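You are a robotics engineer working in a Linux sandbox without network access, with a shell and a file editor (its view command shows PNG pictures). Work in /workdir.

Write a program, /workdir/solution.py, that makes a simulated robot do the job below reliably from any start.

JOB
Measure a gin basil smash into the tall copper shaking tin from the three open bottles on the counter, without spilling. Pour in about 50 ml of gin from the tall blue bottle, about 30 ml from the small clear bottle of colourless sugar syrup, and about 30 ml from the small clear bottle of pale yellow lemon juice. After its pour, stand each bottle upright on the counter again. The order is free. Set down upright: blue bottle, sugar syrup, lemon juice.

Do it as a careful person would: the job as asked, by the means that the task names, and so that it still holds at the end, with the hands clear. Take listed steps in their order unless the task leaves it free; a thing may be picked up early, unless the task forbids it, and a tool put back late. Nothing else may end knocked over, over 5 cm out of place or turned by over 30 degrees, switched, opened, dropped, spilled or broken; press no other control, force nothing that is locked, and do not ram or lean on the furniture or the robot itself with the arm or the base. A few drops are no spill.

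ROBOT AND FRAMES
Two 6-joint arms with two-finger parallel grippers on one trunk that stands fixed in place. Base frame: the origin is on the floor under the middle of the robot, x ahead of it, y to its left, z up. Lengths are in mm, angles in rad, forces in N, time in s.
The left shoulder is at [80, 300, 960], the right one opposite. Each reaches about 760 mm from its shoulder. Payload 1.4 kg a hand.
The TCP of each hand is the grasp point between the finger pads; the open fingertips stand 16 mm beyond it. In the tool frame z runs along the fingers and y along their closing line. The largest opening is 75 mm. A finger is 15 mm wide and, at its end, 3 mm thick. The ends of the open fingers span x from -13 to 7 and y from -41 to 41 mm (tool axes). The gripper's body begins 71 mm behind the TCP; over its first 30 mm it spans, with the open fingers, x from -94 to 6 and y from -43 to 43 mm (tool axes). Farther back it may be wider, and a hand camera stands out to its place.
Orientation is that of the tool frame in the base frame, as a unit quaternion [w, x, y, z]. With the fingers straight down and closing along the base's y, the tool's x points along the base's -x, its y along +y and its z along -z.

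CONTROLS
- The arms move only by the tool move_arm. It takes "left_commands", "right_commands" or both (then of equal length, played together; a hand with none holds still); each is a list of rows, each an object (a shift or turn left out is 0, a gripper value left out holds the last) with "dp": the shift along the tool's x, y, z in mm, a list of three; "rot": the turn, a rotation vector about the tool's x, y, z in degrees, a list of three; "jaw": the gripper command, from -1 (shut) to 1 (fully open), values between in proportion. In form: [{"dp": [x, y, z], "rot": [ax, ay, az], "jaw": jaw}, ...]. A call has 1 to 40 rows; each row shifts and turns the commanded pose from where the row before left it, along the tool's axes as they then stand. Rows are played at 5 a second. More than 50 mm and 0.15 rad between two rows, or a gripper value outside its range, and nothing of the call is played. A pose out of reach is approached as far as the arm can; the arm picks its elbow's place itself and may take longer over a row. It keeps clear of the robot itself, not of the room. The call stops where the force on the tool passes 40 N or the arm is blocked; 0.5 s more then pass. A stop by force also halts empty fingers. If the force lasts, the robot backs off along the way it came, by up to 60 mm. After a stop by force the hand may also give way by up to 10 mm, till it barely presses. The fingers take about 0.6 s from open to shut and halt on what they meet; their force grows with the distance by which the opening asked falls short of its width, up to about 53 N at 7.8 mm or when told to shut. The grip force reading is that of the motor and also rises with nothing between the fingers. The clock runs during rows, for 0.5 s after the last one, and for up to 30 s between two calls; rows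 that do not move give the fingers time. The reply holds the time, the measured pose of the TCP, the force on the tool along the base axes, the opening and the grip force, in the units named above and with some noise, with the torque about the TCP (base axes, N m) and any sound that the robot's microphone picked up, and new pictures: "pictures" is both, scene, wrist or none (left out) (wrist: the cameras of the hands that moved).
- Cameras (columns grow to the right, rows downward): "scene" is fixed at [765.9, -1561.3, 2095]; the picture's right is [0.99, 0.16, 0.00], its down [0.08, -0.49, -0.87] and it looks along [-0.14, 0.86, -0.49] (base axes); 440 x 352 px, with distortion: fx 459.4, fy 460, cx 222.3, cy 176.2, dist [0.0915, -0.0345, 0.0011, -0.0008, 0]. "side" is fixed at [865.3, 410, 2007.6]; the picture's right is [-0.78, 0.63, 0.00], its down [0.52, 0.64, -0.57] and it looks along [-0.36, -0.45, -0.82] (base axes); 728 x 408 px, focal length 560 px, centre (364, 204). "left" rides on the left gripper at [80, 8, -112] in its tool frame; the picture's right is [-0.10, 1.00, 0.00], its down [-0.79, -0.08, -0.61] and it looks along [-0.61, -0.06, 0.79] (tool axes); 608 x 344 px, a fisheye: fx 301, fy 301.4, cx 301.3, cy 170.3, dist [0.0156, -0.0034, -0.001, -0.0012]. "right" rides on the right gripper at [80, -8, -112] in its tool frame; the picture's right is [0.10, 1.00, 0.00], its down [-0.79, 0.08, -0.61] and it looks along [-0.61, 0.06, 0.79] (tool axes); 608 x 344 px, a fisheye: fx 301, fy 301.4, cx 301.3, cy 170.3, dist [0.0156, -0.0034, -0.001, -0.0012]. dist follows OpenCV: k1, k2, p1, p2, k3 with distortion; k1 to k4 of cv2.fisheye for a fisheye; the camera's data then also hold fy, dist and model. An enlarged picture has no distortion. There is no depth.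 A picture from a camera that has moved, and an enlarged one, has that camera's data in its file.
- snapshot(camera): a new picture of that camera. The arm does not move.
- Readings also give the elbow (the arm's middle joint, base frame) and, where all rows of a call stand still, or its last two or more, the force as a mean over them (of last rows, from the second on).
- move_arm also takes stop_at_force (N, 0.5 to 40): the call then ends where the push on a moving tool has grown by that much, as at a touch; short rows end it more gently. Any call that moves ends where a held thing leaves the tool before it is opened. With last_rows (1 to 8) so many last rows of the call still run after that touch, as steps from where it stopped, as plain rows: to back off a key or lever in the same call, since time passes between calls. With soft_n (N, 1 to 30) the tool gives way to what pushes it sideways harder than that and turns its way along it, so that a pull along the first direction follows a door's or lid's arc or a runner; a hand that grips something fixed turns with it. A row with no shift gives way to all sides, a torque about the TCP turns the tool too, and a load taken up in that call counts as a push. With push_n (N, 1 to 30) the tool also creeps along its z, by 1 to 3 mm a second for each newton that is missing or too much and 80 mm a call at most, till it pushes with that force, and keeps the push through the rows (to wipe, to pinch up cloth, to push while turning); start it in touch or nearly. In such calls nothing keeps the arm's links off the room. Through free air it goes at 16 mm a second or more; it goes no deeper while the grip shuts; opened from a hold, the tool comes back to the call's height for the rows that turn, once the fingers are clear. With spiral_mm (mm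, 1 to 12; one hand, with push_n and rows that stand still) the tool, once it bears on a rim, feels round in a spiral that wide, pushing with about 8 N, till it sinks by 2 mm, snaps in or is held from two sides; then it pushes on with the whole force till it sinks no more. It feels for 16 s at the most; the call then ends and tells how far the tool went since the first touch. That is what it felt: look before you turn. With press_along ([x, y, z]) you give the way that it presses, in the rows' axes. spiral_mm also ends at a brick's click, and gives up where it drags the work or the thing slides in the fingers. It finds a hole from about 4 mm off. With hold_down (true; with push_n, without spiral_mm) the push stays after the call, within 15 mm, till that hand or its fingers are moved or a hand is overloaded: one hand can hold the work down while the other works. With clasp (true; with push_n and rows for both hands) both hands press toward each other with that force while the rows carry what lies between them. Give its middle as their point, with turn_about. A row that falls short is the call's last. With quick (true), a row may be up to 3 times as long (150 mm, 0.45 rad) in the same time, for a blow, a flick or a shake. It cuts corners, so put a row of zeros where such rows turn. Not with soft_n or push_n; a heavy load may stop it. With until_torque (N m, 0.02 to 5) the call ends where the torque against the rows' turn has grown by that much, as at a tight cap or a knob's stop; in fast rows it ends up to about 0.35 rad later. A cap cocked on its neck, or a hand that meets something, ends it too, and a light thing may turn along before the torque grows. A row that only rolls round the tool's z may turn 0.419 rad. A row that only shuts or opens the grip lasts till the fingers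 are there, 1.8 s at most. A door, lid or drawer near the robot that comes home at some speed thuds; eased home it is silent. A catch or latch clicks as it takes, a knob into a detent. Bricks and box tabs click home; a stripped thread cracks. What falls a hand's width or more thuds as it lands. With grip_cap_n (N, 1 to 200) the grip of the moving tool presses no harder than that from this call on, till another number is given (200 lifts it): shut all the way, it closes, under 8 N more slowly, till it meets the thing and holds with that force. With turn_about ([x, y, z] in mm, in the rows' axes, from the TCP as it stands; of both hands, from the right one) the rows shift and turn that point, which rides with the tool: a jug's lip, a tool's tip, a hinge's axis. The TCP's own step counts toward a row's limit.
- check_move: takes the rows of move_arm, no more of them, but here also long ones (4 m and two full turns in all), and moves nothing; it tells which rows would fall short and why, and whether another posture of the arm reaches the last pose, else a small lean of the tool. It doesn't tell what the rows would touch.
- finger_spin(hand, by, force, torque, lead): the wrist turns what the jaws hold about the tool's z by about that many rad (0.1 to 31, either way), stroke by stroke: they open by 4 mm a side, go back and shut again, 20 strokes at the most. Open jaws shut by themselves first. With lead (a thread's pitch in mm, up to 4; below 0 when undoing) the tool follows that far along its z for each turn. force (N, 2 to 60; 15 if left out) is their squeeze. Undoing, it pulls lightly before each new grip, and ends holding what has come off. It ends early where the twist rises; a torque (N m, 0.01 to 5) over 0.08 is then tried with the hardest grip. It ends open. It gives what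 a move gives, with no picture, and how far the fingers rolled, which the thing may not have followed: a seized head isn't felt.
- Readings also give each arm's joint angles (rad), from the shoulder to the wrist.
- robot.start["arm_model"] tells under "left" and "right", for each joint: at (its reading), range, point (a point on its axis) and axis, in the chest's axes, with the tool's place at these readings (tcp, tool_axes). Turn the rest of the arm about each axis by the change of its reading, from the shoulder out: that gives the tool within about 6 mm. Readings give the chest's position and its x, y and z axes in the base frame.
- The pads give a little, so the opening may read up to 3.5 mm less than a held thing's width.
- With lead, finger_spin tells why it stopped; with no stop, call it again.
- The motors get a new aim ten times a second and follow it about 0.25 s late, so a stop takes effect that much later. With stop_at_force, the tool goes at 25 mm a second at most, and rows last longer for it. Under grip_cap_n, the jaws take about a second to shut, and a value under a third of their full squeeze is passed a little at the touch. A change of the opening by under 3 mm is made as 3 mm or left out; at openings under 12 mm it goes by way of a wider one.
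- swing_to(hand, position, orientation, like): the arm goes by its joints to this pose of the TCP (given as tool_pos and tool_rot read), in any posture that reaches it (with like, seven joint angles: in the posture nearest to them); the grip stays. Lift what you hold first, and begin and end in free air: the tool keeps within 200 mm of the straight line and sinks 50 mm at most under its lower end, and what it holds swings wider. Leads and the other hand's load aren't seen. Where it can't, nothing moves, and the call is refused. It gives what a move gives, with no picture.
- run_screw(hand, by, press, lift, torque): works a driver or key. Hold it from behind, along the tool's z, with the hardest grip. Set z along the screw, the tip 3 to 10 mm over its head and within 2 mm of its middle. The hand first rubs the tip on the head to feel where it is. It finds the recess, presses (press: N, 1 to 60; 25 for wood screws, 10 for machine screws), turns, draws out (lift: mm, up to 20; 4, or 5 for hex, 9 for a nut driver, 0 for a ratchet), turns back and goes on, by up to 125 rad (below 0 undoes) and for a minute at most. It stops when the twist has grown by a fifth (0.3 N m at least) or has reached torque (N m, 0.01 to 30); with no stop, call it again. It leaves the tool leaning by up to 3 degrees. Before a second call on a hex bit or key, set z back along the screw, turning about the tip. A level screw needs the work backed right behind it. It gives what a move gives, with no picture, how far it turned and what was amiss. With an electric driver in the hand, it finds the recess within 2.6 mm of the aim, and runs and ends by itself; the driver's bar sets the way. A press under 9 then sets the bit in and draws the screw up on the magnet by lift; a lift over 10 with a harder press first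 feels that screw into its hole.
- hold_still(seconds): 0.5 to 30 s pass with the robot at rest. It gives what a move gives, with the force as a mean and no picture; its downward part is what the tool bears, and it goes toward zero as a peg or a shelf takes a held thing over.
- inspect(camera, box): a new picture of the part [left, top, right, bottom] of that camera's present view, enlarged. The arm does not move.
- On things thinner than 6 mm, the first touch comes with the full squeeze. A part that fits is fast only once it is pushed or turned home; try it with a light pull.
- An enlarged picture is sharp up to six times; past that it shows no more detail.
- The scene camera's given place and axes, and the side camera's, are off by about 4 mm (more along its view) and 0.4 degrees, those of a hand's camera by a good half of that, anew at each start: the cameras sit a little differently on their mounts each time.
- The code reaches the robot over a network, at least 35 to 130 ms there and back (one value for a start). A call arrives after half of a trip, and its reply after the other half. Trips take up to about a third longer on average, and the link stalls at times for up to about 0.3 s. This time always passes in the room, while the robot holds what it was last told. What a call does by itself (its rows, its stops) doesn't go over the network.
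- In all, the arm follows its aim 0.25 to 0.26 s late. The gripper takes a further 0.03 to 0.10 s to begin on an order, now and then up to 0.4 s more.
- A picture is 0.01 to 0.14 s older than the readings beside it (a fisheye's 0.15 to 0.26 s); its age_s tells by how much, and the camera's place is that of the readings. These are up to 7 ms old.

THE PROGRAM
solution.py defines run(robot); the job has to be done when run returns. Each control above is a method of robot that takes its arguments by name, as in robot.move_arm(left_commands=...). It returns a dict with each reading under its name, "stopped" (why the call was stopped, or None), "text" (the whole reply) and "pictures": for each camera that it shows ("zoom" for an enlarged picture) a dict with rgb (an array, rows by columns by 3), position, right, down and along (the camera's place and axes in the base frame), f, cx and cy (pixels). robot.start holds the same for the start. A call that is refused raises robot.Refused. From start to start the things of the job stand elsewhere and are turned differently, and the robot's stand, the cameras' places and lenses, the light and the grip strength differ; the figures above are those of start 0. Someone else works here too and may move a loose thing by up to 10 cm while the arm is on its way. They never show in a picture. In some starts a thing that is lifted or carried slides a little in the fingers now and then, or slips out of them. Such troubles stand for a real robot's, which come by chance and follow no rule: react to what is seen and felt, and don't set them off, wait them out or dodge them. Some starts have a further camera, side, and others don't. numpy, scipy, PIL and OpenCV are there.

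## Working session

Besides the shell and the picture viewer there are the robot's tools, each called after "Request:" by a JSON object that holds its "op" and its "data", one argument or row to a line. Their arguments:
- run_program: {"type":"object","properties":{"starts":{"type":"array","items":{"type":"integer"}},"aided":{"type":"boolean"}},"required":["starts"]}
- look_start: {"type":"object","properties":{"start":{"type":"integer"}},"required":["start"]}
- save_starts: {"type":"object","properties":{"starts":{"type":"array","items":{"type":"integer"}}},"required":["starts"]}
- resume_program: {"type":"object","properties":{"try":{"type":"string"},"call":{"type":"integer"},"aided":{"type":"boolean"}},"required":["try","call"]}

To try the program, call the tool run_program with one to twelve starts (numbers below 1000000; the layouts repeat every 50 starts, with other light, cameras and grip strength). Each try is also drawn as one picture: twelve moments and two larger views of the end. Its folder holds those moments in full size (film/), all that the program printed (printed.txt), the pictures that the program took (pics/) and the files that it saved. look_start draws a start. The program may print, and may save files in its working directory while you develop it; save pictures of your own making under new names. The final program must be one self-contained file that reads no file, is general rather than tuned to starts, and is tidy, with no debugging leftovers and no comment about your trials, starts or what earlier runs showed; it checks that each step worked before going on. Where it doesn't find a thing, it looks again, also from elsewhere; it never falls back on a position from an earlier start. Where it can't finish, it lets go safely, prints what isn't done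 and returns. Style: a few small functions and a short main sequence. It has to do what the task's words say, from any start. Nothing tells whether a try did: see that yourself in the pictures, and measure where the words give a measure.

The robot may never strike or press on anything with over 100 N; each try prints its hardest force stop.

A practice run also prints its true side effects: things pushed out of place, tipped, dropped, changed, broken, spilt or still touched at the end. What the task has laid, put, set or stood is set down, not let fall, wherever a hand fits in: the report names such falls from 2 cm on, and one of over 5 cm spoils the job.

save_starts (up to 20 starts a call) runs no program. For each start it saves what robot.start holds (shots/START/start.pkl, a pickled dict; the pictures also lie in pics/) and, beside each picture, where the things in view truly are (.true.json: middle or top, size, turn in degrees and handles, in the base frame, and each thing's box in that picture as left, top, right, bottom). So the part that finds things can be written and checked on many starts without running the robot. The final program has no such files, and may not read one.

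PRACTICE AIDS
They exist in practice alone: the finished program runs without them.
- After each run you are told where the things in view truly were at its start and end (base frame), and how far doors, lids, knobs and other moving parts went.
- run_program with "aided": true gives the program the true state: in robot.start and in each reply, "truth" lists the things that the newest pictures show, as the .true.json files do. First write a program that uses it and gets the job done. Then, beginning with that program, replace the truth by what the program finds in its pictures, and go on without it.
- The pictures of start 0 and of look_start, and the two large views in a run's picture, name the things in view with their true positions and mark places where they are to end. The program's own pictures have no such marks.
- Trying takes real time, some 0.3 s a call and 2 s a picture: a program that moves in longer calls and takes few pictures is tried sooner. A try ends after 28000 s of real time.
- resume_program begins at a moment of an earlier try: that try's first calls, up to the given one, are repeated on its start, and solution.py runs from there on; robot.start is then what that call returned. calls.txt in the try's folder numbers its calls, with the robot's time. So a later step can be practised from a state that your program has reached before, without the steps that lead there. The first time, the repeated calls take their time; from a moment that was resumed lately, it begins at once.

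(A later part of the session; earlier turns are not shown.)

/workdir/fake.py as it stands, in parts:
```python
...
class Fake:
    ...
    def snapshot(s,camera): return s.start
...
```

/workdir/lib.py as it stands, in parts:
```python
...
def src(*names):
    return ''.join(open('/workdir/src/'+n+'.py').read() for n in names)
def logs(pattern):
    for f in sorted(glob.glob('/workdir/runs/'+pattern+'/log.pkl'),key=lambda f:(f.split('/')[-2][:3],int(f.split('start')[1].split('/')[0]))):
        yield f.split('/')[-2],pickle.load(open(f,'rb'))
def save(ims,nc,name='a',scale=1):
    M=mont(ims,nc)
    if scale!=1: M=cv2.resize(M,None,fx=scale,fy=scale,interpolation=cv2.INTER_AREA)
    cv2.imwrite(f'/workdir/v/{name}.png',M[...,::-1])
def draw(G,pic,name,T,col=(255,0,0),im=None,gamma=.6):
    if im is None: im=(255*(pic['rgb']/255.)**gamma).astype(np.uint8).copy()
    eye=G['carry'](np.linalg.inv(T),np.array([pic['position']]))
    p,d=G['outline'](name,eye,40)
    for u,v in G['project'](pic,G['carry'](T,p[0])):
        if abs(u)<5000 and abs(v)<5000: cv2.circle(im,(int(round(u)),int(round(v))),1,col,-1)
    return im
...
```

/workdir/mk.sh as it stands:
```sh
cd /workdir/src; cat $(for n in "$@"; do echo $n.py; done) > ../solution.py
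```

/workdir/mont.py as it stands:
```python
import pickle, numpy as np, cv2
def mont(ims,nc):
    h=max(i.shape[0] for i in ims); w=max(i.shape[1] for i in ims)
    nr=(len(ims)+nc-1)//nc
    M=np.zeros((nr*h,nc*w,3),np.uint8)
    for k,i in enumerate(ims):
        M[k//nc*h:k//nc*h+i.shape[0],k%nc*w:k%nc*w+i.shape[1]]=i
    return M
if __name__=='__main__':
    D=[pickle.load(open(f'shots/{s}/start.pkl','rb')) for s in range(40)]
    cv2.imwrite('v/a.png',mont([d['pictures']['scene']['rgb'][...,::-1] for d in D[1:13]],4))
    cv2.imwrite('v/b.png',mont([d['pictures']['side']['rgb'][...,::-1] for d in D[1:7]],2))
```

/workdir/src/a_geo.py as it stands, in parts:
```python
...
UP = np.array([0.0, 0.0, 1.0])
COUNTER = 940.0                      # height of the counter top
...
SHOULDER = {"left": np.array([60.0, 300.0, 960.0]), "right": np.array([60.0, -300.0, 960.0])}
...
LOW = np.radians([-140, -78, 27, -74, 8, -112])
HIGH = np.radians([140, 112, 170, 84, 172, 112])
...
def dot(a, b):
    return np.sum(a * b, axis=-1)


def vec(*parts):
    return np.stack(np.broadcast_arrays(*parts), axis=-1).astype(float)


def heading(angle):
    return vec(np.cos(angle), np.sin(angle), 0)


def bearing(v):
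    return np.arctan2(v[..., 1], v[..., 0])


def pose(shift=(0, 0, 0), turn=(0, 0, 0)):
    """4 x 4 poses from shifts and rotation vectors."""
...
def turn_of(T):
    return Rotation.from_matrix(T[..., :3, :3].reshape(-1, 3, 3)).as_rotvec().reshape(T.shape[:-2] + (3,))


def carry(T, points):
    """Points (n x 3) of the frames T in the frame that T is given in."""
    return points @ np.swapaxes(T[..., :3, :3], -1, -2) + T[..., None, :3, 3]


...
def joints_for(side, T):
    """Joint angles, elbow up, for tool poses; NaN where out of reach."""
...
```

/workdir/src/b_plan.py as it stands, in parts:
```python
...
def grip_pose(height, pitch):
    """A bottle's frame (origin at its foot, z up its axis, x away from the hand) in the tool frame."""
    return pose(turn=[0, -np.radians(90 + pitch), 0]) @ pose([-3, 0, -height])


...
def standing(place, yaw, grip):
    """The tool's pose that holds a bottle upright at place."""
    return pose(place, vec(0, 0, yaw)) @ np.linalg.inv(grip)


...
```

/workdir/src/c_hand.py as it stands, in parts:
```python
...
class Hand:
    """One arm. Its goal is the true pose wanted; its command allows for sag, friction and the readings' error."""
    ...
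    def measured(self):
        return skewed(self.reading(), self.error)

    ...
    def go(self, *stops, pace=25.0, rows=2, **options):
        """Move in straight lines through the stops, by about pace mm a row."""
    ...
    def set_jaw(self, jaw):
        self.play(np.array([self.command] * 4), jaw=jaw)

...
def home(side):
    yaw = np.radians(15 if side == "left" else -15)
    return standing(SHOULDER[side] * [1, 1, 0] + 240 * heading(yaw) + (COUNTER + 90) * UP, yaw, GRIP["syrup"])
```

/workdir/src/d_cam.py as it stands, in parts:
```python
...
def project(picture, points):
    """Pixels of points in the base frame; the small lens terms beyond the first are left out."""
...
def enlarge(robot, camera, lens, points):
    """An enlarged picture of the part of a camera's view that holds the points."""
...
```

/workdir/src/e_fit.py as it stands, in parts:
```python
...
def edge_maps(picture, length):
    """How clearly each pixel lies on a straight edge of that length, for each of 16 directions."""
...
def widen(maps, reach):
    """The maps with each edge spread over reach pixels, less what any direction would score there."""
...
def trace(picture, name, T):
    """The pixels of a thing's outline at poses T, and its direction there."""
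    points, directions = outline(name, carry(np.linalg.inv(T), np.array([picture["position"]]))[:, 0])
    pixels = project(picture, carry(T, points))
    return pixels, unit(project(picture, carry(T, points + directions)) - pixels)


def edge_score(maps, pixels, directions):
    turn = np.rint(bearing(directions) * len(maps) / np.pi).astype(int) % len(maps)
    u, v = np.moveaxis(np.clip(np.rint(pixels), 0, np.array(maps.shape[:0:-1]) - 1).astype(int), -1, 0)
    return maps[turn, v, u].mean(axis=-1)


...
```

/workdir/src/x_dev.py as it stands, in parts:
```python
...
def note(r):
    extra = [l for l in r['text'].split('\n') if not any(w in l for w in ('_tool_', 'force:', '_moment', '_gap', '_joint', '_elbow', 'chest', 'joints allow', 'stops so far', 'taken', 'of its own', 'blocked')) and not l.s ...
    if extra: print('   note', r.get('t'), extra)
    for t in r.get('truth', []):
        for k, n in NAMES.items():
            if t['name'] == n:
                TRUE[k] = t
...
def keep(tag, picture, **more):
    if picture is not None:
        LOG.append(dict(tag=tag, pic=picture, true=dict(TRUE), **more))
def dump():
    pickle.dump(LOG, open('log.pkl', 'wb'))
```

```bash
cd /workdir && cat > t1.py <<'E'
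from lib import *
exec(src('a_geo','b_plan'))
for pat,side in (('021*','left'),('022*','right')):
  L=list(logs(pat))[0][1]; R=[]
  for e in L:
    D=np.linalg.inv(e['read'])@e['cmd']; dq=np.degrees(joints_for(side,e['read'])-joints_for(side,e['cmd']))
    d=(e['cmd']-e['read'])[:3,3]
    R.append((np.linalg.norm(D[:3,3]),np.degrees(np.linalg.norm(turn_of(D))),*d,*e['F'],np.dot(e['F'],-d)/np.linalg.norm(d),e['d'],e['ok']))
  R=np.array(sorted(R)); 
  for r in R: print(' '.join('%5.1f'%x for x in r[:9]),'down' if r[9]>0 else 'up  ','' if r[10] else 'BLOCK')
  print()
E
python3 t1.py; cat runs/022_start7/printed.txt | head; grep -h -i "block" -r runs/02*/printed.txt runs/01*/printed.txt | sort | uniq -c | head
```

```text
 25.0   6.4 -10.3  -0.6  22.7   4.8   0.6  -1.8   3.6 down 
 25.0   6.5  -6.6  -1.8  24.0   3.9   0.6  -0.2   1.3 down 
 25.8   6.0  -5.5  -2.2  25.1  -3.8   0.1  -9.3   8.3 up   
 26.7   6.5  -4.1  -3.7  26.2  -3.4  -1.5  -9.1   8.2 up   
 27.5   6.1  -6.5  -2.3  26.6  -6.1  -0.1 -10.6   8.8 up   
 28.4   7.0  -4.1  -0.2  28.1  -6.6  -1.3 -12.4  11.3 up   
 28.7   6.5  -4.6  -3.7  28.1  -2.9   0.0  -8.2   7.6 up   
 29.0   6.5  -5.1  -3.0  28.4  -4.6  -0.3  -9.3   8.3 up   
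 29.2   7.0  -9.0   0.5  27.8   7.4  -1.1   2.4   0.0 down 
 32.4   8.2  -5.4  -2.1  31.9   3.5  -0.3  -1.0   1.5 down 
 33.6   7.3  -3.8  -3.1  33.3  -5.4   0.9 -10.3   9.7 up   
 34.1   7.6  -3.6  -1.5  33.9  -4.3   0.2 -10.7  10.2 up   
 35.6   7.5  -5.6  -5.6  34.7  -7.2   3.1 -12.2  11.2 up   
 36.7   7.6  -0.7  -2.8  36.6  -4.3   1.4  -9.8   9.8 up   
 37.2   8.9  -7.0  -0.7  36.5   3.2  -1.5  -0.8   1.4 down 
 39.3   8.0  -1.1  -4.0  39.1  -3.6   1.8 -10.1  10.1 up   
 39.6   8.3  -0.2  -3.1  39.5  -5.1   0.7 -10.6  10.6 up   
 40.9   8.3  -1.1  -3.2  40.8  -4.9   2.3 -13.1  13.1 up   
 42.0   9.5  -2.1  -2.0  41.9   3.0  -3.3  -1.4   1.4 down 
 43.0   8.3  -1.4  -1.8  42.9  -2.6   0.9  -7.2   7.1 up   
 43.6   9.1   0.4   0.3  43.6  -2.3   4.3 -12.0  12.0 up   
 43.9   8.4  -0.7  -2.2  43.8  -4.0   1.6 -10.0  10.0 up   
 44.5   9.6  -0.5  -3.8  44.3   2.0  -0.9  -2.2   2.1 down 
 44.6   8.9  -1.2  -0.9  44.6  -0.3   1.6  -8.9   8.9 up   
 44.7   9.5  -5.1  -0.9  44.4   3.6  -2.8  -0.8   1.2 down 
 44.7   9.2  -7.8  -2.9  44.0   2.2  -2.2  -3.0   3.2 down 
 45.0   9.0  -0.5  -1.9  45.0  -2.8   1.3  -9.5   9.5 up   
 45.1   9.1  -0.4   0.4  45.1   1.5   0.4  -4.9   4.9 up   
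 45.2   8.7  -1.2  -2.2  45.1  -1.3   2.9  -9.2   9.3 up   
 45.4   9.9  -2.0  -0.8  45.4   1.5  -2.6  -0.1   0.1 down 
 45.6   9.8   0.9  -2.5  45.6   1.8  -1.6  -1.2   1.1 down 
 46.1   9.2   0.0   0.3  46.1  -1.0   2.1  -8.7   8.7 up   
 46.2   9.0   0.1  -1.2  46.2  -1.0   2.8 -10.2  10.3 up   
 46.2   8.9  -7.1   0.2  45.7   6.6  -4.1  -1.3   2.3 down 
 46.4   8.7  -1.3  -4.3  46.2  -7.6   3.6 -12.1  12.2 up   
 46.6   9.5  -3.6  -2.1  46.4   4.5  -2.0  -1.2   1.5 down 
 46.7   8.7  -1.2  -3.5  46.5  -2.1   1.8  -9.0   9.1 up   
 46.8   9.1   0.7  -1.0  46.8  -1.1   2.4  -9.6   9.7 up   
 47.4   8.9  -0.5  -1.5  47.4  -1.9   2.6  -9.6   9.7 up   
 47.4   9.2   1.0  -2.9  47.3  -1.4   1.4  -9.8   9.9 up   
 48.4   9.3   2.6  -3.1  48.2  -1.1   1.6 -10.1  10.2 up   
 48.9   9.3   1.0  -3.2  48.8  -4.1   2.5  -9.1   9.3 up   
 49.5   9.3  -0.7  -1.9  49.5  -1.8   1.8 -10.2  10.2 up   
 49.5   9.2  -2.2  -3.3  49.4  -3.3   3.0 -11.0  11.0 up   
 49.7   9.8  -3.7  -2.1  49.5   5.2  -2.5  -1.5   1.8 down 
 50.5   9.3  -1.5  -1.1  50.4  -3.4   4.4 -11.2  11.2 up   
 51.0   9.2  -2.0  -4.1  50.8  -5.0   4.4 -13.0  13.1 up   
 51.5   9.4   0.7  -1.4  51.5  -2.2   4.3 -10.3  10.4 up   
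 51.9   9.6  -7.1   0.6  51.4   5.7  -4.4   1.2  -0.4 down 
 52.1   9.6  -1.0  -0.6  52.1  -6.8   5.2 -13.4  13.3 up   
 52.2   9.5  -0.2  -2.6  52.1  -4.1   4.2 -13.0  13.2 up   
 52.3  10.1  -2.2   0.3  52.2   2.5  -2.5  -0.4   0.5 down 
 52.8   9.4   1.4  -1.4  52.8  -2.6   4.3  -9.4   9.6 up   
 52.8  10.3  -1.6  -1.6  52.8   2.7  -3.2  -2.5   2.5 down 
 53.7  10.6  -4.4   1.1  53.5   0.2  -1.6  -4.3   4.3 down 
 53.9   9.6   1.2  -3.7  53.8   0.6   0.3  -5.7   5.7 up   
 53.9  10.8  -0.0  -0.4  53.9   3.6  -3.5  -0.4   0.4 down 
 54.2  10.7   0.8   2.7  54.2   3.3  -5.1   0.2   0.0 down 
 54.4   9.7   0.4  -0.2  54.4  -4.6   3.9  -9.3   9.3 up   
 54.5   9.6   1.4  -5.0  54.3  -3.4   3.5 -10.0  10.4 up   
 55.1  10.8  -2.5   2.1  55.0   5.4  -4.2   1.3  -0.9 down 
 57.8  11.1  -1.1   1.8  57.8   5.7  -7.5   1.4  -1.1 down 
 59.6  11.1  -2.7   4.1  59.4   3.4  -4.7   0.3   0.2 down BLOCK

 57.3  10.1   0.8   1.3  57.2  -7.8  -6.4 -14.0  14.3 up   
 57.8  10.2   1.6   1.5  57.8  -5.7  -5.8 -13.4  13.7 up   
 59.6  10.4   2.5   1.7  59.5  -3.6  -4.7 -10.5  10.8 up   
 59.8  10.5   0.9   2.9  59.7  -5.6  -4.0 -12.3  12.6 up   
 60.0  10.8   3.5   3.2  59.8  -3.0  -4.5 -10.5  10.9 up   
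 60.8  10.4   3.5   1.7  60.7  -4.5  -6.9 -10.1  10.5 up   
 63.1  10.8   0.6   2.6  63.1  -3.2  -3.4 -10.7  10.9 up   
 63.5  10.6   1.4   4.1  63.3  -7.0  -5.1 -11.9  12.3 up   
 63.7  11.6   1.0  -0.1  63.7   3.4   4.1  -2.7   2.7 down 
 64.1  10.8   1.4  -0.4  64.1  -2.1  -2.1  -9.5   9.5 up   
 65.3  11.1   1.2   0.2  65.3  -6.6  -6.6 -12.6  12.7 up   
 65.6  12.0   0.9   1.2  65.6   4.9   5.2  -0.8   0.6 down 
 67.8  12.1   0.2  -1.0  67.8   4.5   4.8  -1.2   1.3 down 
 68.6  12.0   1.4  -3.1  68.5   6.2   8.3   0.1   0.1 down 
 69.0  12.2  -2.4  -2.7  68.9   4.6   4.6  -2.1   2.4 down 
 69.4  12.1   0.5  -1.7  69.3   6.1   6.3   0.3  -0.2 down BLOCK
 69.7  12.5  -1.3  -0.2  69.7   4.9   4.9  -0.9   1.0 down 
 70.0  12.2  -1.5  -1.5  70.0   6.1   4.9  -1.6   1.8 down 
 70.5  12.3  -1.5  -0.9  70.4   4.8   4.8  -1.3   1.5 down 
 71.1  12.4  -1.9  -1.5  71.1   7.3   6.7  -0.9   1.2 down 
 71.2  11.3  -0.2   1.2  71.2  -2.4  -0.7  -8.4   8.4 up   
 71.2  12.4  -0.3  -3.3  71.2   6.5   6.2  -1.0   1.3 down 
 71.3  12.4  -0.7  -1.8  71.3   3.5   5.5  -1.7   1.9 down 
 71.5  12.2  -1.2  -0.8  71.5   8.4   9.7   1.2  -0.9 down 
 72.2  12.4  -0.3   0.9  72.2   6.6   5.6  -0.1   0.1 down 
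 72.6  12.4   0.6  -0.9  72.6   5.2   5.7  -1.2   1.2 down BLOCK
 73.8  12.5  -1.6  -1.2  73.8   4.7   4.8  -0.6   0.8 down 
 73.9  12.6   0.6   0.5  73.9   5.9   6.2  -1.5   1.4 down BLOCK

[-0.8  1.7  6.1]
early 12 1 25
early 13 1 25
      1    note 115.9 ['stops so far: 1', 'stopped in row 8 (left hand): the arm was blocked; the commanded pose is now the measured one']
      1    note 122.5 ['stops so far: 1', 'stopped in row 7 (left hand): the arm was blocked; the commanded pose is now the measured one']
      1    note 125.3 ['stops so far: 2', 'stopped in row 8 (left hand): the arm was blocked; the commanded pose is now the measured one']
      1    note 140.9 ['stops so far: 1', 'stopped in row 7 (left hand): the arm was blocked; the commanded pose is now the measured one']
      1    note 150.6 ['stops so far: 2', 'stopped in row 16 (left hand): the arm was blocked; the commanded pose is now the measured one']
      1   zero {} BLOCK row 2  1.4 61.9 mm 11.4 deg F -0.7 [ -6.8   3.  -40.1]
      1   zero {} BLOCK row 2  1.4 63.7 mm 11.5 deg F -0.5 [ -6.3   4.1 -41.7]
      1   zero {} BLOCK row 2  1.5 61.8 mm 11.4 deg F 0.6 [ -6.6   4.8 -40.1]
      1   zero {} BLOCK row 2  1.5 62.5 mm 11.3 deg F -0.4 [ -6.4   4.1 -40.8]
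      1   zero {} BLOCK row 2  1.5 63.0 mm 11.4 deg F 0.2 [ -6.9   4.1 -40.7]
```

```bash
cd /workdir && cat mont.py && cat > t2.py <<'E'
from lib import *
for n,L in logs('015*'):
    print(n,[(i,e['tag'],e.get('name'),e.get('tilt'),e['pic']['rgb'].shape[:2]) for i,e in enumerate(L) if e['tag']=='held'])
ims=[]
for n,L in logs('015*'):
    for name in ('gin','syrup','lemon'):
        H=[e for e in L if e['tag']=='held' and e['name']==name]
        T=[e for e in L if e['tag']=='tilted' and e['name']==name]
        for e in H[:1]+H[-1:]+T[:1]:
            ims.append(cv2.resize((255*(e['pic']['rgb']/255.)**.7).astype(np.uint8),(400,400),interpolation=cv2.INTER_AREA))
print(len(ims)); save(ims,4)
E
python3 t2.py
```

```text
import pickle, numpy as np, cv2
def mont(ims,nc):
    h=max(i.shape[0] for i in ims); w=max(i.shape[1] for i in ims)
    nr=(len(ims)+nc-1)//nc
    M=np.zeros((nr*h,nc*w,3),np.uint8)
    for k,i in enumerate(ims):
        M[k//nc*h:k//nc*h+i.shape[0],k%nc*w:k%nc*w+i.shape[1]]=i
    return M
if __name__=='__main__':
    D=[pickle.load(open(f'shots/{s}/start.pkl','rb')) for s in range(40)]
    cv2.imwrite('v/a.png',mont([d['pictures']['scene']['rgb'][...,::-1] for d in D[1:13]],4))
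    cv2.imwrite('v/b.png',mont([d['pictures']['side']['rgb'][...,::-1] for d in D[1:7]],2))
015_start3 [(2, 'held', 'gin', None, (608, 608)), (5, 'held', 'gin', 78, (608, 608)), (8, 'held', 'gin', 81, (608, 608)), (11, 'held', 'gin', 84, (608, 608)), (14, 'held', 'gin', 87, (608, 608)), (17, 'held', 'gin', 90, (608, 608))]
015_start7 [(2, 'held', 'gin', None, (608, 608)), (5, 'held', 'gin', 78, (608, 608)), (8, 'held', 'gin', 81, (608, 608)), (11, 'held', 'gin', 84, (608, 608)), (14, 'held', 'gin', 87, (608, 608)), (17, 'held', 'gin', 90, (608, 608)), (21, 'held', 'syrup', None, (608, 608)), (24, 'held', 'syrup', 80, (608, 608)), (27, 'held', 'syrup', 83, (608, 608)), (30, 'held', 'syrup', 86, (608, 608)), (33, 'held', 'syrup', 89, (608, 608)), (36, 'held', 'syrup', 92, (608, 608))]
9
```

View /workdir/v/a.png

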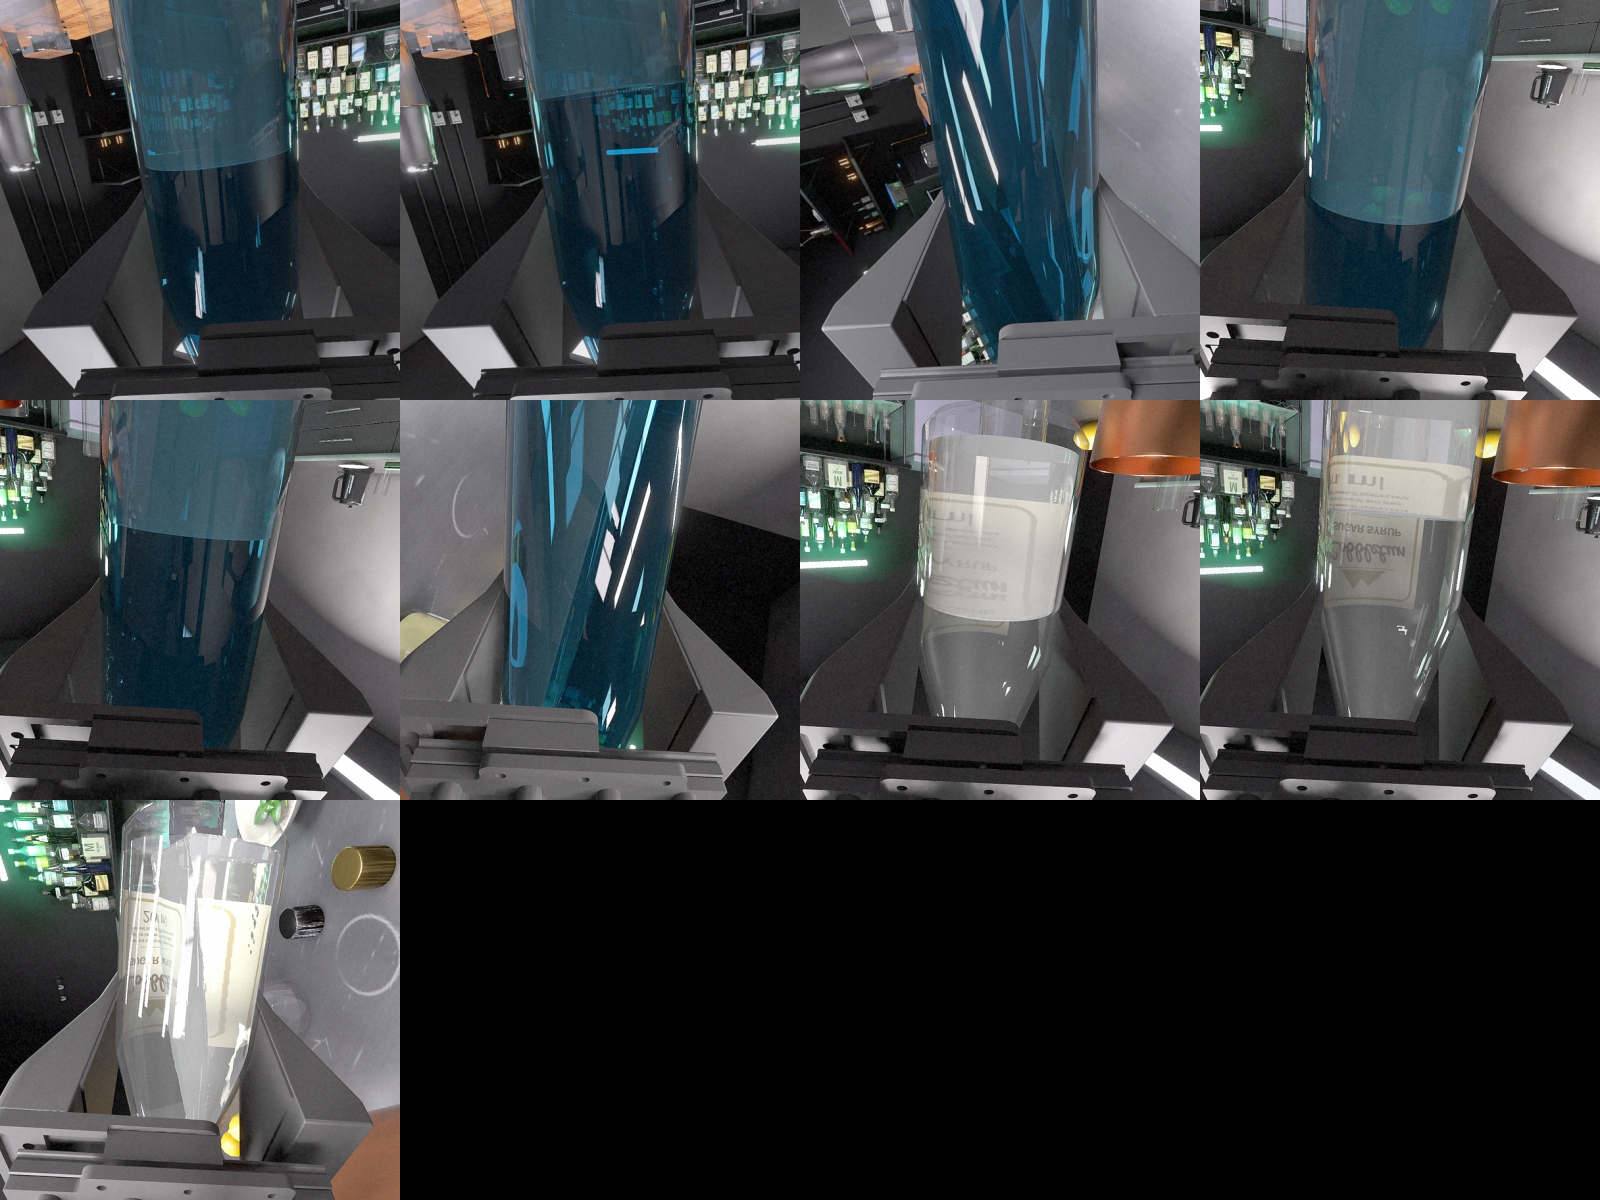

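```bash
cd /workdir && cat src/x_collect.py && cat > t2.py <<'E'
from lib import *
ims=[]
for n,L in logs('014*'):
    if n in('014_start1',): print(n,[(i,e['tag'],e.get('name'),e.get('cam'),e.get('side'),e['pic']['rgb'].shape[:2],round(e['pic']['f'])) for i,e in enumerate(L)])
    if n in('014_start1','014_start4'):
        for e in L:
            if e['tag']=='survey' or (e['tag']=='zone' and e['cam']=='scene'): ims.append(e['pic']['rgb'])
print(len(ims)); save(ims,3)
E
python3 t2.py
```

```text
def run(robot):
    note(robot.start)
    hands = {s: Hand(robot, s) for s in SHOULDER}
    zone = np.array([(x, y, z) for x in (380, 780) for y in (-350, 350) for z in (940, 1180)], float)
    try:
        for s, h in hands.items():
            yaw = np.radians(-28 if s == 'left' else 28)
            T = standing(SHOULDER[s] * [1, 1, 0] + 200 * heading(yaw) + 1100 * UP, yaw, grip_pose(68, 50))
            h.go(home(s), T)
            keep('survey', robot.snapshot(camera=s)['pictures'][s], side=s, tool=h.measured())
            keep('tin', enlarge(robot, s, box_round(pose(true_places()['tin']), 70, -20, 200), h.measured()), side=s, name='tin', tool=h.measured())
            h.go(home(s))
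        for c in ('scene', 'side'):
            if c in robot.start['pictures']:
                keep('zone', enlarge(robot, c, zone), cam=c)
        for name in DOSE:
            P = true_places()
            grip = GRIP[name]
            plans = {s: plan_reach(s, name, P, grip) for s in hands}
            s = max(plans, key=lambda s: plans[s][1]); h = hands[s]
            yaw, room = plans[s]
            if room < 15: continue
            T = standing(P[name] - 110 * heading(yaw), yaw, grip)
            route = plan_route(s, h.goal, T, hand_balls(75), P, grip)
            h.go(*route); h.settle()
            P2 = true_places()
            print(name, s, len(route), h.reply['t'], 'err', (h.measured() - h.goal)[:3, 3], {k: P2[k] - P[k] for k in P if np.abs(P2[k] - P[k]).max() > 2})
            keep('pre', enlarge(robot, s, box_round(pose(P[name]), 60, -20, SHAPE[name][-1, 1]), h.measured()), side=s, name=name, tool=h.measured())
            keep('prefull', robot.snapshot(camera=s)['pictures'][s], side=s, name=name, tool=h.measured())
            h.go(*plan_route(s, h.goal, home(s), hand_balls(75), P2, grip))
    finally:
        dump()
014_start1 [(0, 'survey', None, None, 'left', (344, 608), 301), (1, 'tin', 'tin', None, 'left', (608, 608), 1274), (2, 'survey', None, None, 'right', (344, 608), 301), (3, 'tin', 'tin', None, 'right', (608, 608), 1184), (4, 'zone', None, 'scene', None, (351, 440), 878), (5, 'zone', None, 'side', None, (408, 728), 697), (6, 'pre', 'gin', None, 'right', (608, 608), 458), (7, 'prefull', 'gin', None, 'right', (344, 608), 301), (8, 'pre', 'syrup', None, 'right', (608, 608), 530), (9, 'prefull', 'syrup', None, 'right', (344, 608), 301), (10, 'pre', 'lemon', None, 'left', (608, 608), 531), (11, 'prefull', 'lemon', None, 'left', (344, 608), 301)]
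6
```

View /workdir/v/a.png

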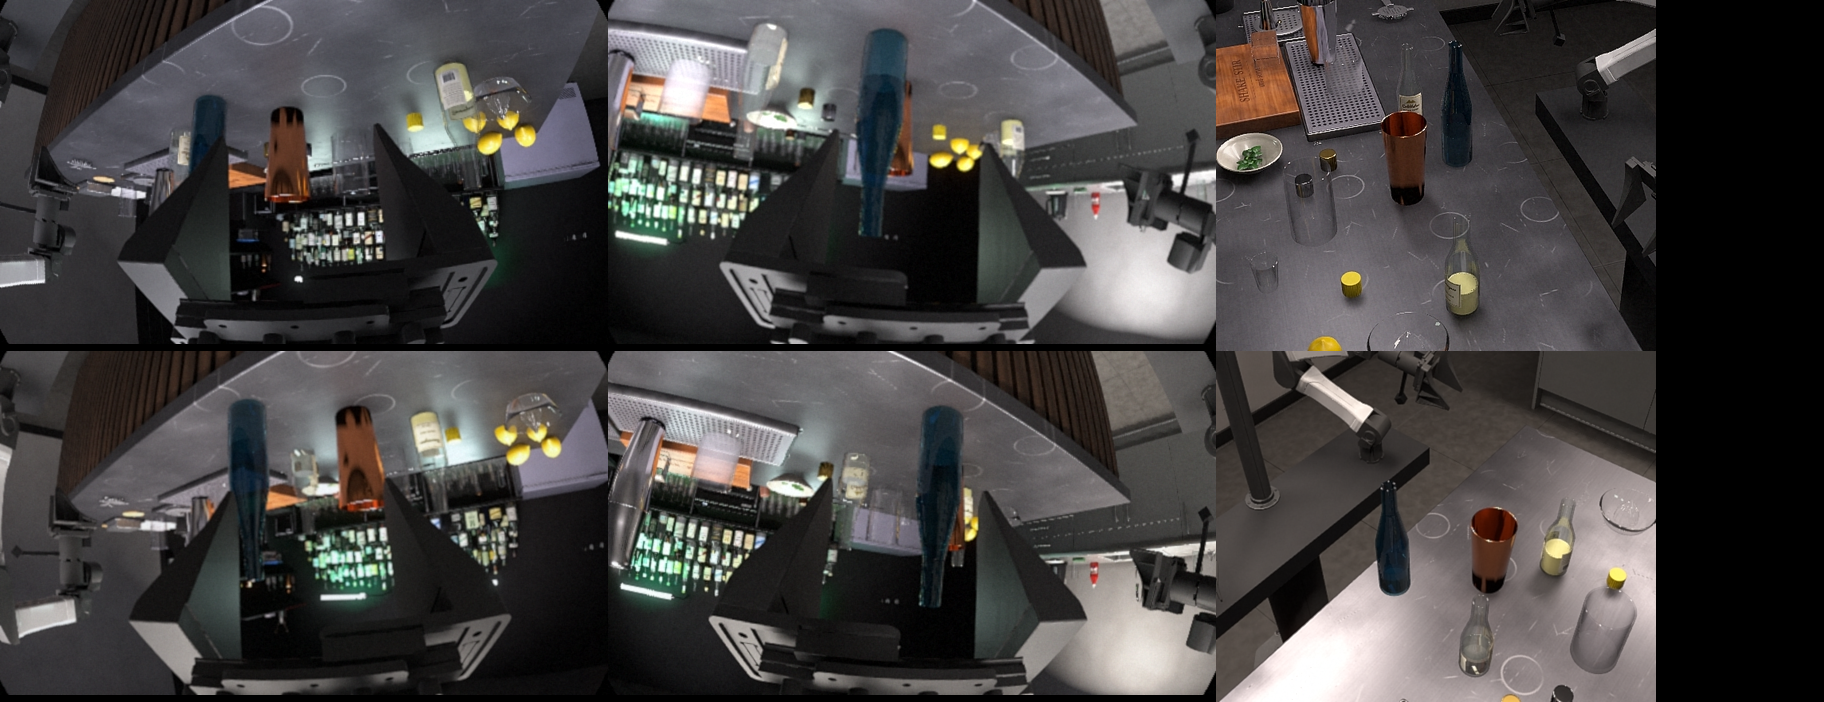

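```bash
cd /workdir && cat > src/f_find.py <<'E'


# The part of the counter that is searched, and each thing's colour: a direction in log RGB, its usual strength, its heights.
GRID = vec(*np.meshgrid(np.arange(330, 880, 4), np.arange(-460, 460, 4), indexing="ij"), COUNTER)
TINT = {"gin": ((-1, 0.35, 0.65), 0.4, 200), "tin": ((1, -0.3, -0.7), 0.5, 165),
        "lemon": ((0.45, 0.55, -1), 0.4, 50), "syrup": ((0.45, 0.55, -1), 0.4, 50)}


def tint_score(picture, name, T):
    """How much of a thing at poses T has the thing's own colour."""
    direction, strength, top = TINT[name]
    colour = cv2.GaussianBlur(np.log(picture["rgb"].astype(np.float32) + 10), (0, 0), 1) @ np.float32(direction)
    colour = np.clip((colour - np.median(colour)) / strength, 0, 1)
    points = vec(*np.meshgrid(-18, [-15, -5, 5, 15], np.linspace(12, top, 7))).reshape(-1, 3)
    pixels = project(picture, carry(T, points)).astype(np.float32)
    return cv2.remap(colour, pixels[..., 0], pixels[..., 1], cv2.INTER_NEAREST).mean(axis=1)


def search(picture, names, reach):
    places = GRID.reshape(-1, 3)
    T = pose(places, vec(0, 0, bearing(places - picture["position"])))
    zoom = picture["f"] / np.linalg.norm(places.mean(axis=0) - picture["position"])
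    maps = widen(edge_maps(picture, np.clip(3.5 * zoom, 3, 10)), reach)
    return {name: (edge_score(maps, *trace(picture, name, T)).reshape(GRID.shape[:2]), tint_score(picture, name, T).reshape(GRID.shape[:2])) for name in names}
E
cat > t3.py <<'E'
from lib import *
import time
exec(src('a_geo','b_plan','c_hand','d_cam','e_fit','f_find'))
for n,L in logs('014*'):
  for e in L:
    if e['tag']=='zone':
        t=time.time(); S=search(e['pic'],TINT,1); s=n[4:]+' '+e['cam']+' %.1f '%(time.time()-t)
        P={k:np.array(e['true'][k]['centre'][:2]) for k in TINT if k in e['true']}
        for k in P:
            E_,C=S[k]; d=np.linalg.norm(GRID[...,:2]-P[k],axis=-1)
            tot=E_+(0.3*C if k!='syrup' else 0)
            far=np.min([np.linalg.norm(GRID[...,:2]-P[j],axis=-1) for j in P],axis=0)>55
            i=np.argmax(np.where(d<35,tot,-1)); j=np.argmax(np.where(far,tot,-1))
            s+='| %s %.2f/%.2f f %.2f/%.2f (%3d %3d)'%(k[0],E_.flat[i],C.flat[i],E_.flat[j],C.flat[j],*(GRID.reshape(-1,3)[i,:2]-P[k]))
        print(s)
E
python3 t3.py
```

```text
start0 scene 4.9 | g 0.55/0.76 f 0.26/0.85 (  8   0)| t 0.60/0.99 f 0.36/0.98 (  9   3)| l 0.40/0.56 f 0.25/1.00 (  7   4)| s 0.52/0.31 f 0.49/0.00 (  8  -2)
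start0 side 5.4 | g 0.60/0.90 f 0.14/0.90 (  4  -4)| t 0.62/0.82 f 0.22/0.94 (  1  -5)| l 0.46/0.52 f 0.29/0.90 ( -1  -8)| s 0.45/0.18 f 0.34/0.00 (  0  -6)
start1 scene 5.2 | g 0.47/0.97 f 0.27/0.81 (  9  19)| t 0.52/0.91 f 0.28/0.99 (  8  12)| l 0.49/0.83 f 0.32/1.00 (  7   8)| s 0.28/0.99 f 0.41/0.00 ( 12  32)
start1 side 5.6 | g 0.57/0.90 f 0.14/0.87 ( -3   7)| t 0.64/0.90 f 0.39/1.00 ( -4   4)| l 0.44/0.56 f 0.30/0.99 ( -5   4)| s 0.49/0.38 f 0.42/0.00 ( -4   8)
start2 scene 5.1 | g 0.63/0.99 f 0.27/0.93 (  8   6)| t 0.55/0.98 f 0.29/1.00 (  8   8)| l 0.48/0.94 f 0.30/0.67 ( 12  17)| s 0.45/0.13 f 0.45/0.00 (  4   6)
start2 side 5.7 | g 0.56/0.96 f 0.17/0.78 (  0  -2)| t 0.61/0.88 f 0.21/0.95 (  4   0)| l 0.50/0.57 f 0.24/1.00 (  4   1)| s 0.48/0.25 f 0.31/0.00 (  0  -2)
start3 scene 4.8 | g 0.62/0.98 f 0.22/0.96 ( -2   3)| t 0.63/0.98 f 0.23/0.99 ( -5   5)| l 0.53/0.60 f 0.20/1.00 ( -4   6)| s 0.56/0.21 f 0.32/0.00 ( -4   3)
start3 side 5.7 | g 0.49/0.83 f 0.14/0.73 ( -2  -5)| t 0.61/0.87 f 0.14/0.99 ( -1  -3)| l 0.48/0.77 f 0.17/1.00 ( -4  -2)| s 0.49/0.08 f 0.27/0.00 (  0  -1)
start4 scene 4.9 | g 0.50/0.93 f 0.16/0.88 (  3  -2)| t 0.50/0.94 f 0.17/1.00 (  2  -1)| l 0.54/0.75 f 0.22/0.80 (  2  -5)| s 0.58/0.13 f 0.34/0.00 (  3  -2)
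start4 side 5.0 | g 0.55/0.84 f 0.15/0.84 ( -1   2)| t 0.62/0.89 f 0.36/1.00 (  2   3)| l 0.48/0.61 f 0.29/0.91 (  2   3)| s 0.45/0.37 f 0.39/0.00 ( -1   2)
start5 scene 5.1 | g 0.50/0.85 f 0.15/0.82 ( -7   9)| t 0.39/0.83 f 0.17/0.98 ( -2  11)| l 0.33/0.87 f 0.15/1.00 ( -1   9)| s 0.44/0.25 f 0.24/0.00 ( -7  11)
start5 side 5.5 | g 0.61/0.85 f 0.13/0.87 (  1  -3)| t 0.57/0.91 f 0.18/0.86 ( -2  -1)| l 0.57/0.73 f 0.27/1.00 ( -1  -3)| s 0.68/0.21 f 0.35/0.00 (  1  -1)
start6 scene 5.2 | g 0.59/1.00 f 0.28/0.95 ( -7  10)| t 0.44/0.98 f 0.20/1.00 (-10   8)| l 0.30/0.92 f 0.19/1.00 ( -7  14)| s 0.32/0.15 f 0.47/0.00 (-10   5)
start6 side 5.2 | g 0.48/0.92 f 0.17/0.85 (  9   2)| t 0.63/0.89 f 0.22/0.98 (  6   4)| l 0.51/0.40 f 0.31/1.00 (  5   6)| s 0.58/0.36 f 0.34/0.00 ( 10   5)
start7 scene 5.7 | g 0.58/0.99 f 0.32/0.89 ( -1   2)| t 0.56/0.83 f 0.23/0.98 (  2   4)| l 0.24/1.00 f 0.53/0.00 (  1   2)| s 0.42/0.22 f 0.55/0.00 ( -4   3)
start7 side 5.5 | g 0.64/0.74 f 0.38/0.02 (  7   6)| t 0.61/0.85 f 0.35/0.97 (  6   4)| l 0.29/0.94 f 0.40/1.00 ( -3 -18)| s 0.57/0.24 f 0.40/1.00 (  8  11)
start8 scene 4.8 | g 0.64/0.97 f 0.18/0.96 ( -3  -8)| t 0.63/0.86 f 0.27/1.00 ( -4  -3)| l 0.58/0.63 f 0.23/1.00 ( -6  -5)| s 0.49/0.49 f 0.34/0.00 ( -2  -3)
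start8 side 5.0 | g 0.62/0.84 f 0.17/0.87 (  1  -4)| t 0.64/0.88 f 0.23/1.00 (  0  -3)| l 0.61/0.34 f 0.20/1.00 (  2  -1)| s 0.50/0.22 f 0.41/0.00 (  2  -3)
start9 scene 4.9 | g 0.47/0.89 f 0.28/0.66 ( -1   4)| t 0.60/0.98 f 0.25/1.00 ( -1   4)| l 0.39/0.82 f 0.17/1.00 ( -1   3)| s 0.59/0.47 f 0.36/0.00 (  1  -3)
start9 side 5.2 | g 0.55/0.96 f 0.16/0.90 ( -1   4)| t 0.51/0.96 f 0.22/1.00 ( -1   0)| l 0.42/0.76 f 0.15/1.00 (  3  -1)| s 0.25/0.13 f 0.38/0.00 (  1   1)
start10 scene 4.6 | g 0.55/0.97 f 0.20/0.90 (  1   6)| t 0.51/0.68 f 0.30/0.93 (  2  15)| l 0.13/1.00 f 0.28/1.00 (-29  -3)| s 0.53/0.28 f 0.30/0.00 (  0   7)
start10 side 4.4 | g 0.54/0.93 f 0.19/0.91 ( -3   6)| t 0.52/0.95 f 0.21/1.00 ( -2   7)| l 0.51/0.50 f 0.18/0.99 ( -5  13)| s 0.55/0.17 f 0.32/0.00 (  0   7)
start11 scene 4.7 | g 0.50/0.98 f 0.25/0.71 ( -2   1)| t 0.47/0.99 f 0.20/1.00 ( -1   3)| l 0.41/0.70 f 0.16/1.00 (  0  10)| s 0.32/0.40 f 0.35/0.00 (  0   5)
start11 side 5.1 | g 0.50/0.87 f 0.14/0.84 (  6   1)| t 0.50/0.95 f 0.23/1.00 (  7  -1)| l 0.20/1.00 f 0.25/1.00 ( 20 -22)| s 0.45/0.15 f 0.29/0.00 (  4   1)
```

```bash
cd /workdir && cat > t3.py <<'E'
from lib import *
import time
exec(src('a_geo','b_plan','c_hand','d_cam','e_fit','f_find'))
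ims=[]
for n,L in logs('014*'):
  for e in L:
    if e['tag']=='zone' and e['cam']=='scene':
        pic=e['pic']; S=search(pic,['syrup'],1)
        P={k:np.array(e['true'][k]['centre'][:2]) for k in TINT if k in e['true']}
        E_=S['syrup'][0]; far=np.min([np.linalg.norm(GRID[...,:2]-P[j],axis=-1) for j in P],axis=0)>55
        im=None
        for k in range(2):
            j=np.argmax(np.where(far,E_,-1)); p=GRID.reshape(-1,3)[j]; far&=np.linalg.norm(GRID-p,axis=-1)>60
            im=draw(globals(),pic,'syrup',pose(p),im=im,gamma=.7,col=(255,0,0) if k==0 else (0,255,0)); print(n,p[:2],round(float(E_.flat[j]),2),end=' ')
        print(); ims.append(im)
save(ims,4)
E
python3 t3.py
```

```text
014_start0 [474. 128.] 0.49 014_start0 [858. -92.] 0.3 
014_start1 [ 446. -196.] 0.41 014_start1 [ 742. -304.] 0.38 
014_start2 [526.  40.] 0.45 014_start2 [582. 272.] 0.34 
014_start3 [422.  16.] 0.32 014_start3 [530. 340.] 0.3 
014_start4 [402.   8.] 0.34 014_start4 [658. 256.] 0.24 
014_start5 [530.  20.] 0.24 014_start5 [818.  48.] 0.22 
014_start6 [446. 212.] 0.47 014_start6 [422. 156.] 0.27 
014_start7 [518. 216.] 0.55 014_start7 [582. 128.] 0.25 
014_start8 [470. -28.] 0.34 014_start8 [822.  28.] 0.31 
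014_start9 [422. 176.] 0.36 014_start9 [510. -56.] 0.25 
014_start10 [586.   8.] 0.3 014_start10 [626. 256.] 0.27 
014_start11 [506.  76.] 0.35 014_start11 [786.  24.] 0.25 
```

View /workdir/v/a.png

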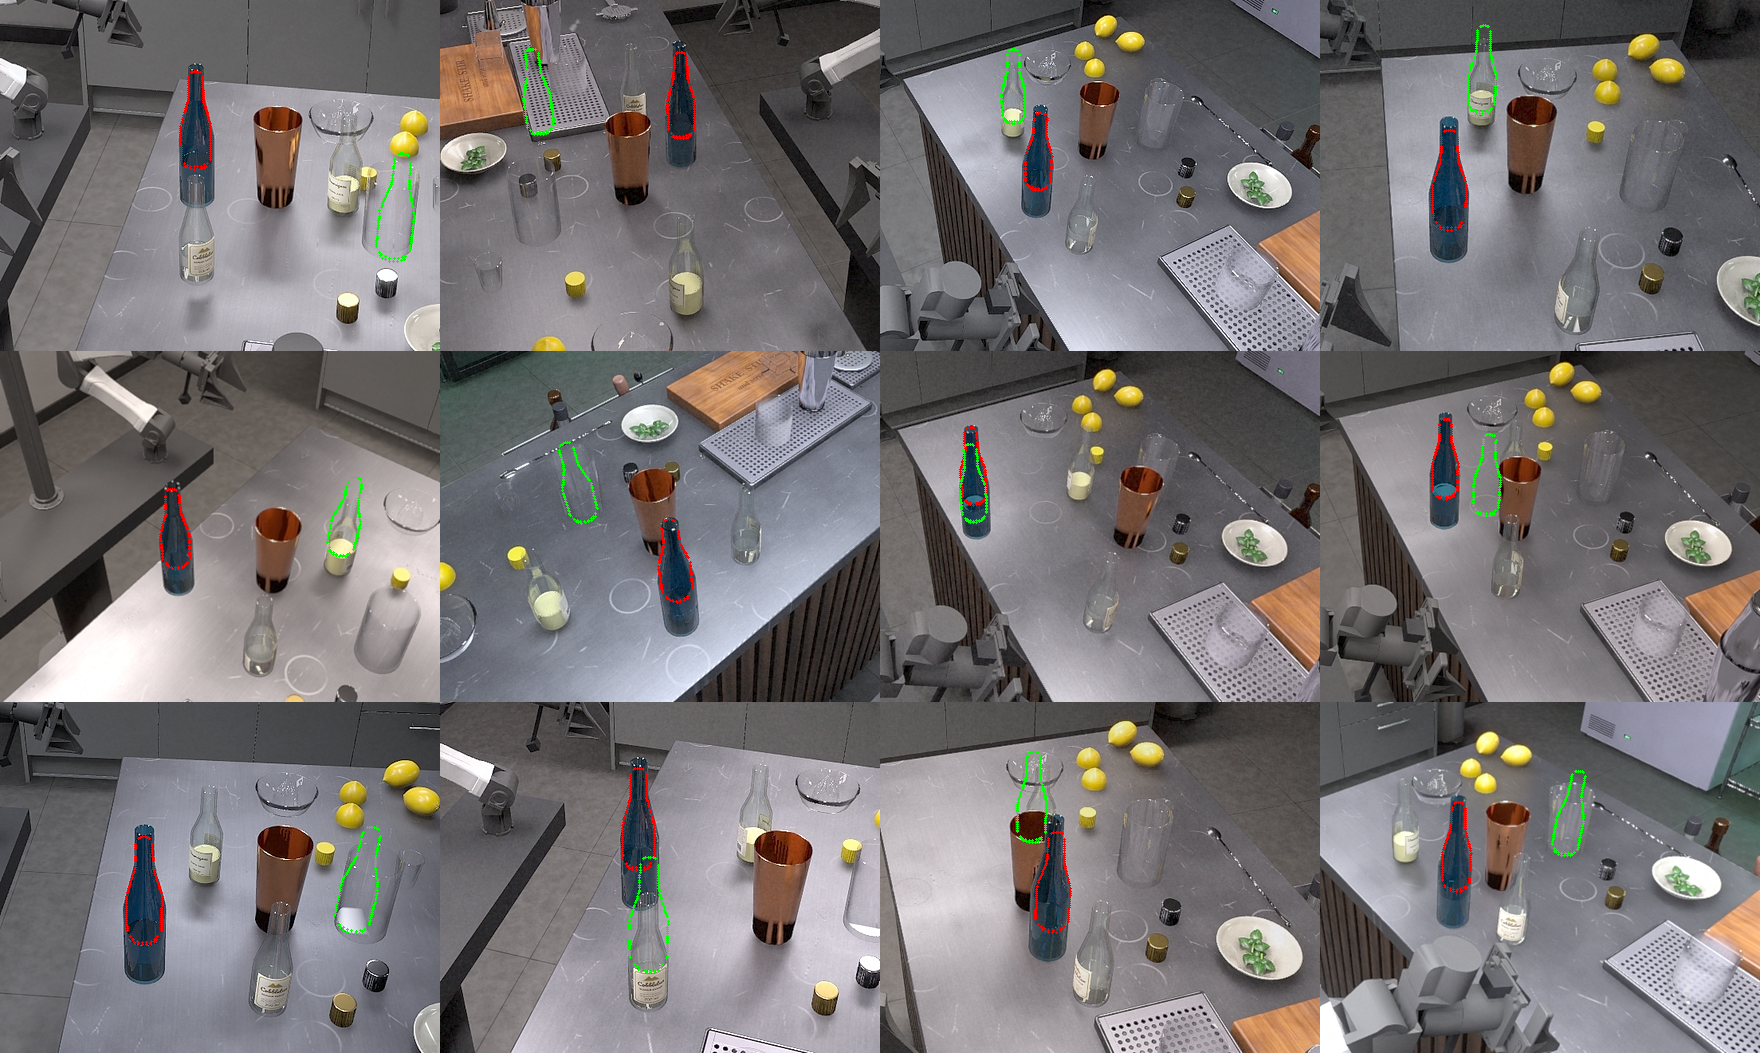

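```bash
cd /workdir && cat > src/x_collect.py <<'E'
def run(robot):
    note(robot.start)
    hands = {s: Hand(robot, s) for s in SHOULDER}
    zone = np.array([(x, y, z) for x in (360, 830) for y in (-400, 400) for z in (940, 1180)], float)
    try:
        for s, h in hands.items():
            h.go(home(s)); h.set_jaw(-1)
            for k, (r, b, yaw, z, pitch) in enumerate([(190, -28, -28, 1200, 60), (250, 25, -35, 1200, 58)]):
                sg = 1 if s == 'left' else -1
                T = standing(SHOULDER[s] * [1, 1, 0] + r * heading(np.radians(sg * b)) + z * UP, np.radians(sg * yaw), grip_pose(68, pitch))
                h.go(T)
                keep('survey', robot.snapshot(camera=s)['pictures'][s], side=s, k=k, tool=h.measured())
            h.go(home(s))
        for c in ('scene', 'side'):
            if c in robot.start['pictures']:
                keep('zone', enlarge(robot, c, robot.start['pictures'][c], zone), cam=c)
    finally:
        dump()
E
sh mk.sh a_geo b_plan c_hand d_cam e_fit x_dev x_collect
cat > t2.py <<'E'
from lib import *
exec(src('a_geo','b_plan'))
s='left'
for r,b,yaw,z,pitch in [(190, -28, -28, 1200, 60), (250, 25, -35, 1200, 58)]:
    T = standing(SHOULDER[s] * [1, 1, 0] + r * heading(np.radians(b)) + z * UP, np.radians(yaw), grip_pose(68, pitch))
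    print(T[:3,3],carry(T,np.array([[80,8,-112.]])),np.degrees(joints_for(s,T)),np.degrees(LOW),np.degrees(HIGH))
E
python3 t2.py
```

```text
[ 230.4  209.4 1268. ] [[ 123.5  275.3 1325. ]] [-28.  nan  nan  nan  90.  -0.] [-140.  -78.   27.  -74.    8. -112.] [140. 112. 170.  84. 172. 112.]
[ 289.   403.9 1268. ] [[ 189.4  483.4 1320.6]] [ 35.4   nan   nan   nan 119.9  67.2] [-140.  -78.   27.  -74.    8. -112.] [140. 112. 170.  84. 172. 112.]
```

```bash
cd /workdir && cat > t2.py <<'E'
from lib import *
exec(src('a_geo','b_plan'))
s='left'
for r,b,yaw,z,pitch in [(190, -28, -28, 1130, 58),(220, -28, -28, 1120, 58),(260, -28, -28, 1110, 60),(260, -28, -28, 1090, 65),(250, 25, -35, 1130, 55),(300, 15, -35, 1120, 55),(300, 20, -40, 1110, 55)]:
    T = standing(SHOULDER[s] * [1, 1, 0] + r * heading(np.radians(b)) + z * UP, np.radians(yaw), grip_pose(68, pitch))
    print(T[:3,3],carry(T,np.array([[80,8,-112.]])),np.degrees(joints_for(s,T)))
E
python3 t2.py
```

```text
[ 230.4  209.4 1198. ] [[ 121.9  276.2 1250.6]] [-28.  -13.1  61.2  99.8  90.    0. ]
[ 256.9  195.3 1188. ] [[ 148.3  262.1 1240.6]] [-28.  -10.2  63.2  95.   90.   -0. ]
[ 292.2  176.5 1178. ] [[ 185.4  242.4 1235. ]] [-28.   -2.4  59.2  93.2  90.   -0. ]
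[ 292.2  176.5 1158. ] [[ 190.2  239.9 1225.7]] [-28.   -1.   62.2  93.8  90.    0. ]
[ 289.   403.9 1198. ] [[ 187.3  484.9 1243.9]] [ 37.4  13.   32.3 122.7 123.1  68.9]
[ 352.2  375.9 1188. ] [[ 250.5  456.9 1233.9]] [ 24.3  17.3  31.2 111.8 119.6  54.1]
[ 344.2  400.7 1178. ] [[ 249.9  490.2 1223.9]] [ 30.2  19.9  30.2 116.6 122.7  66.3]
```

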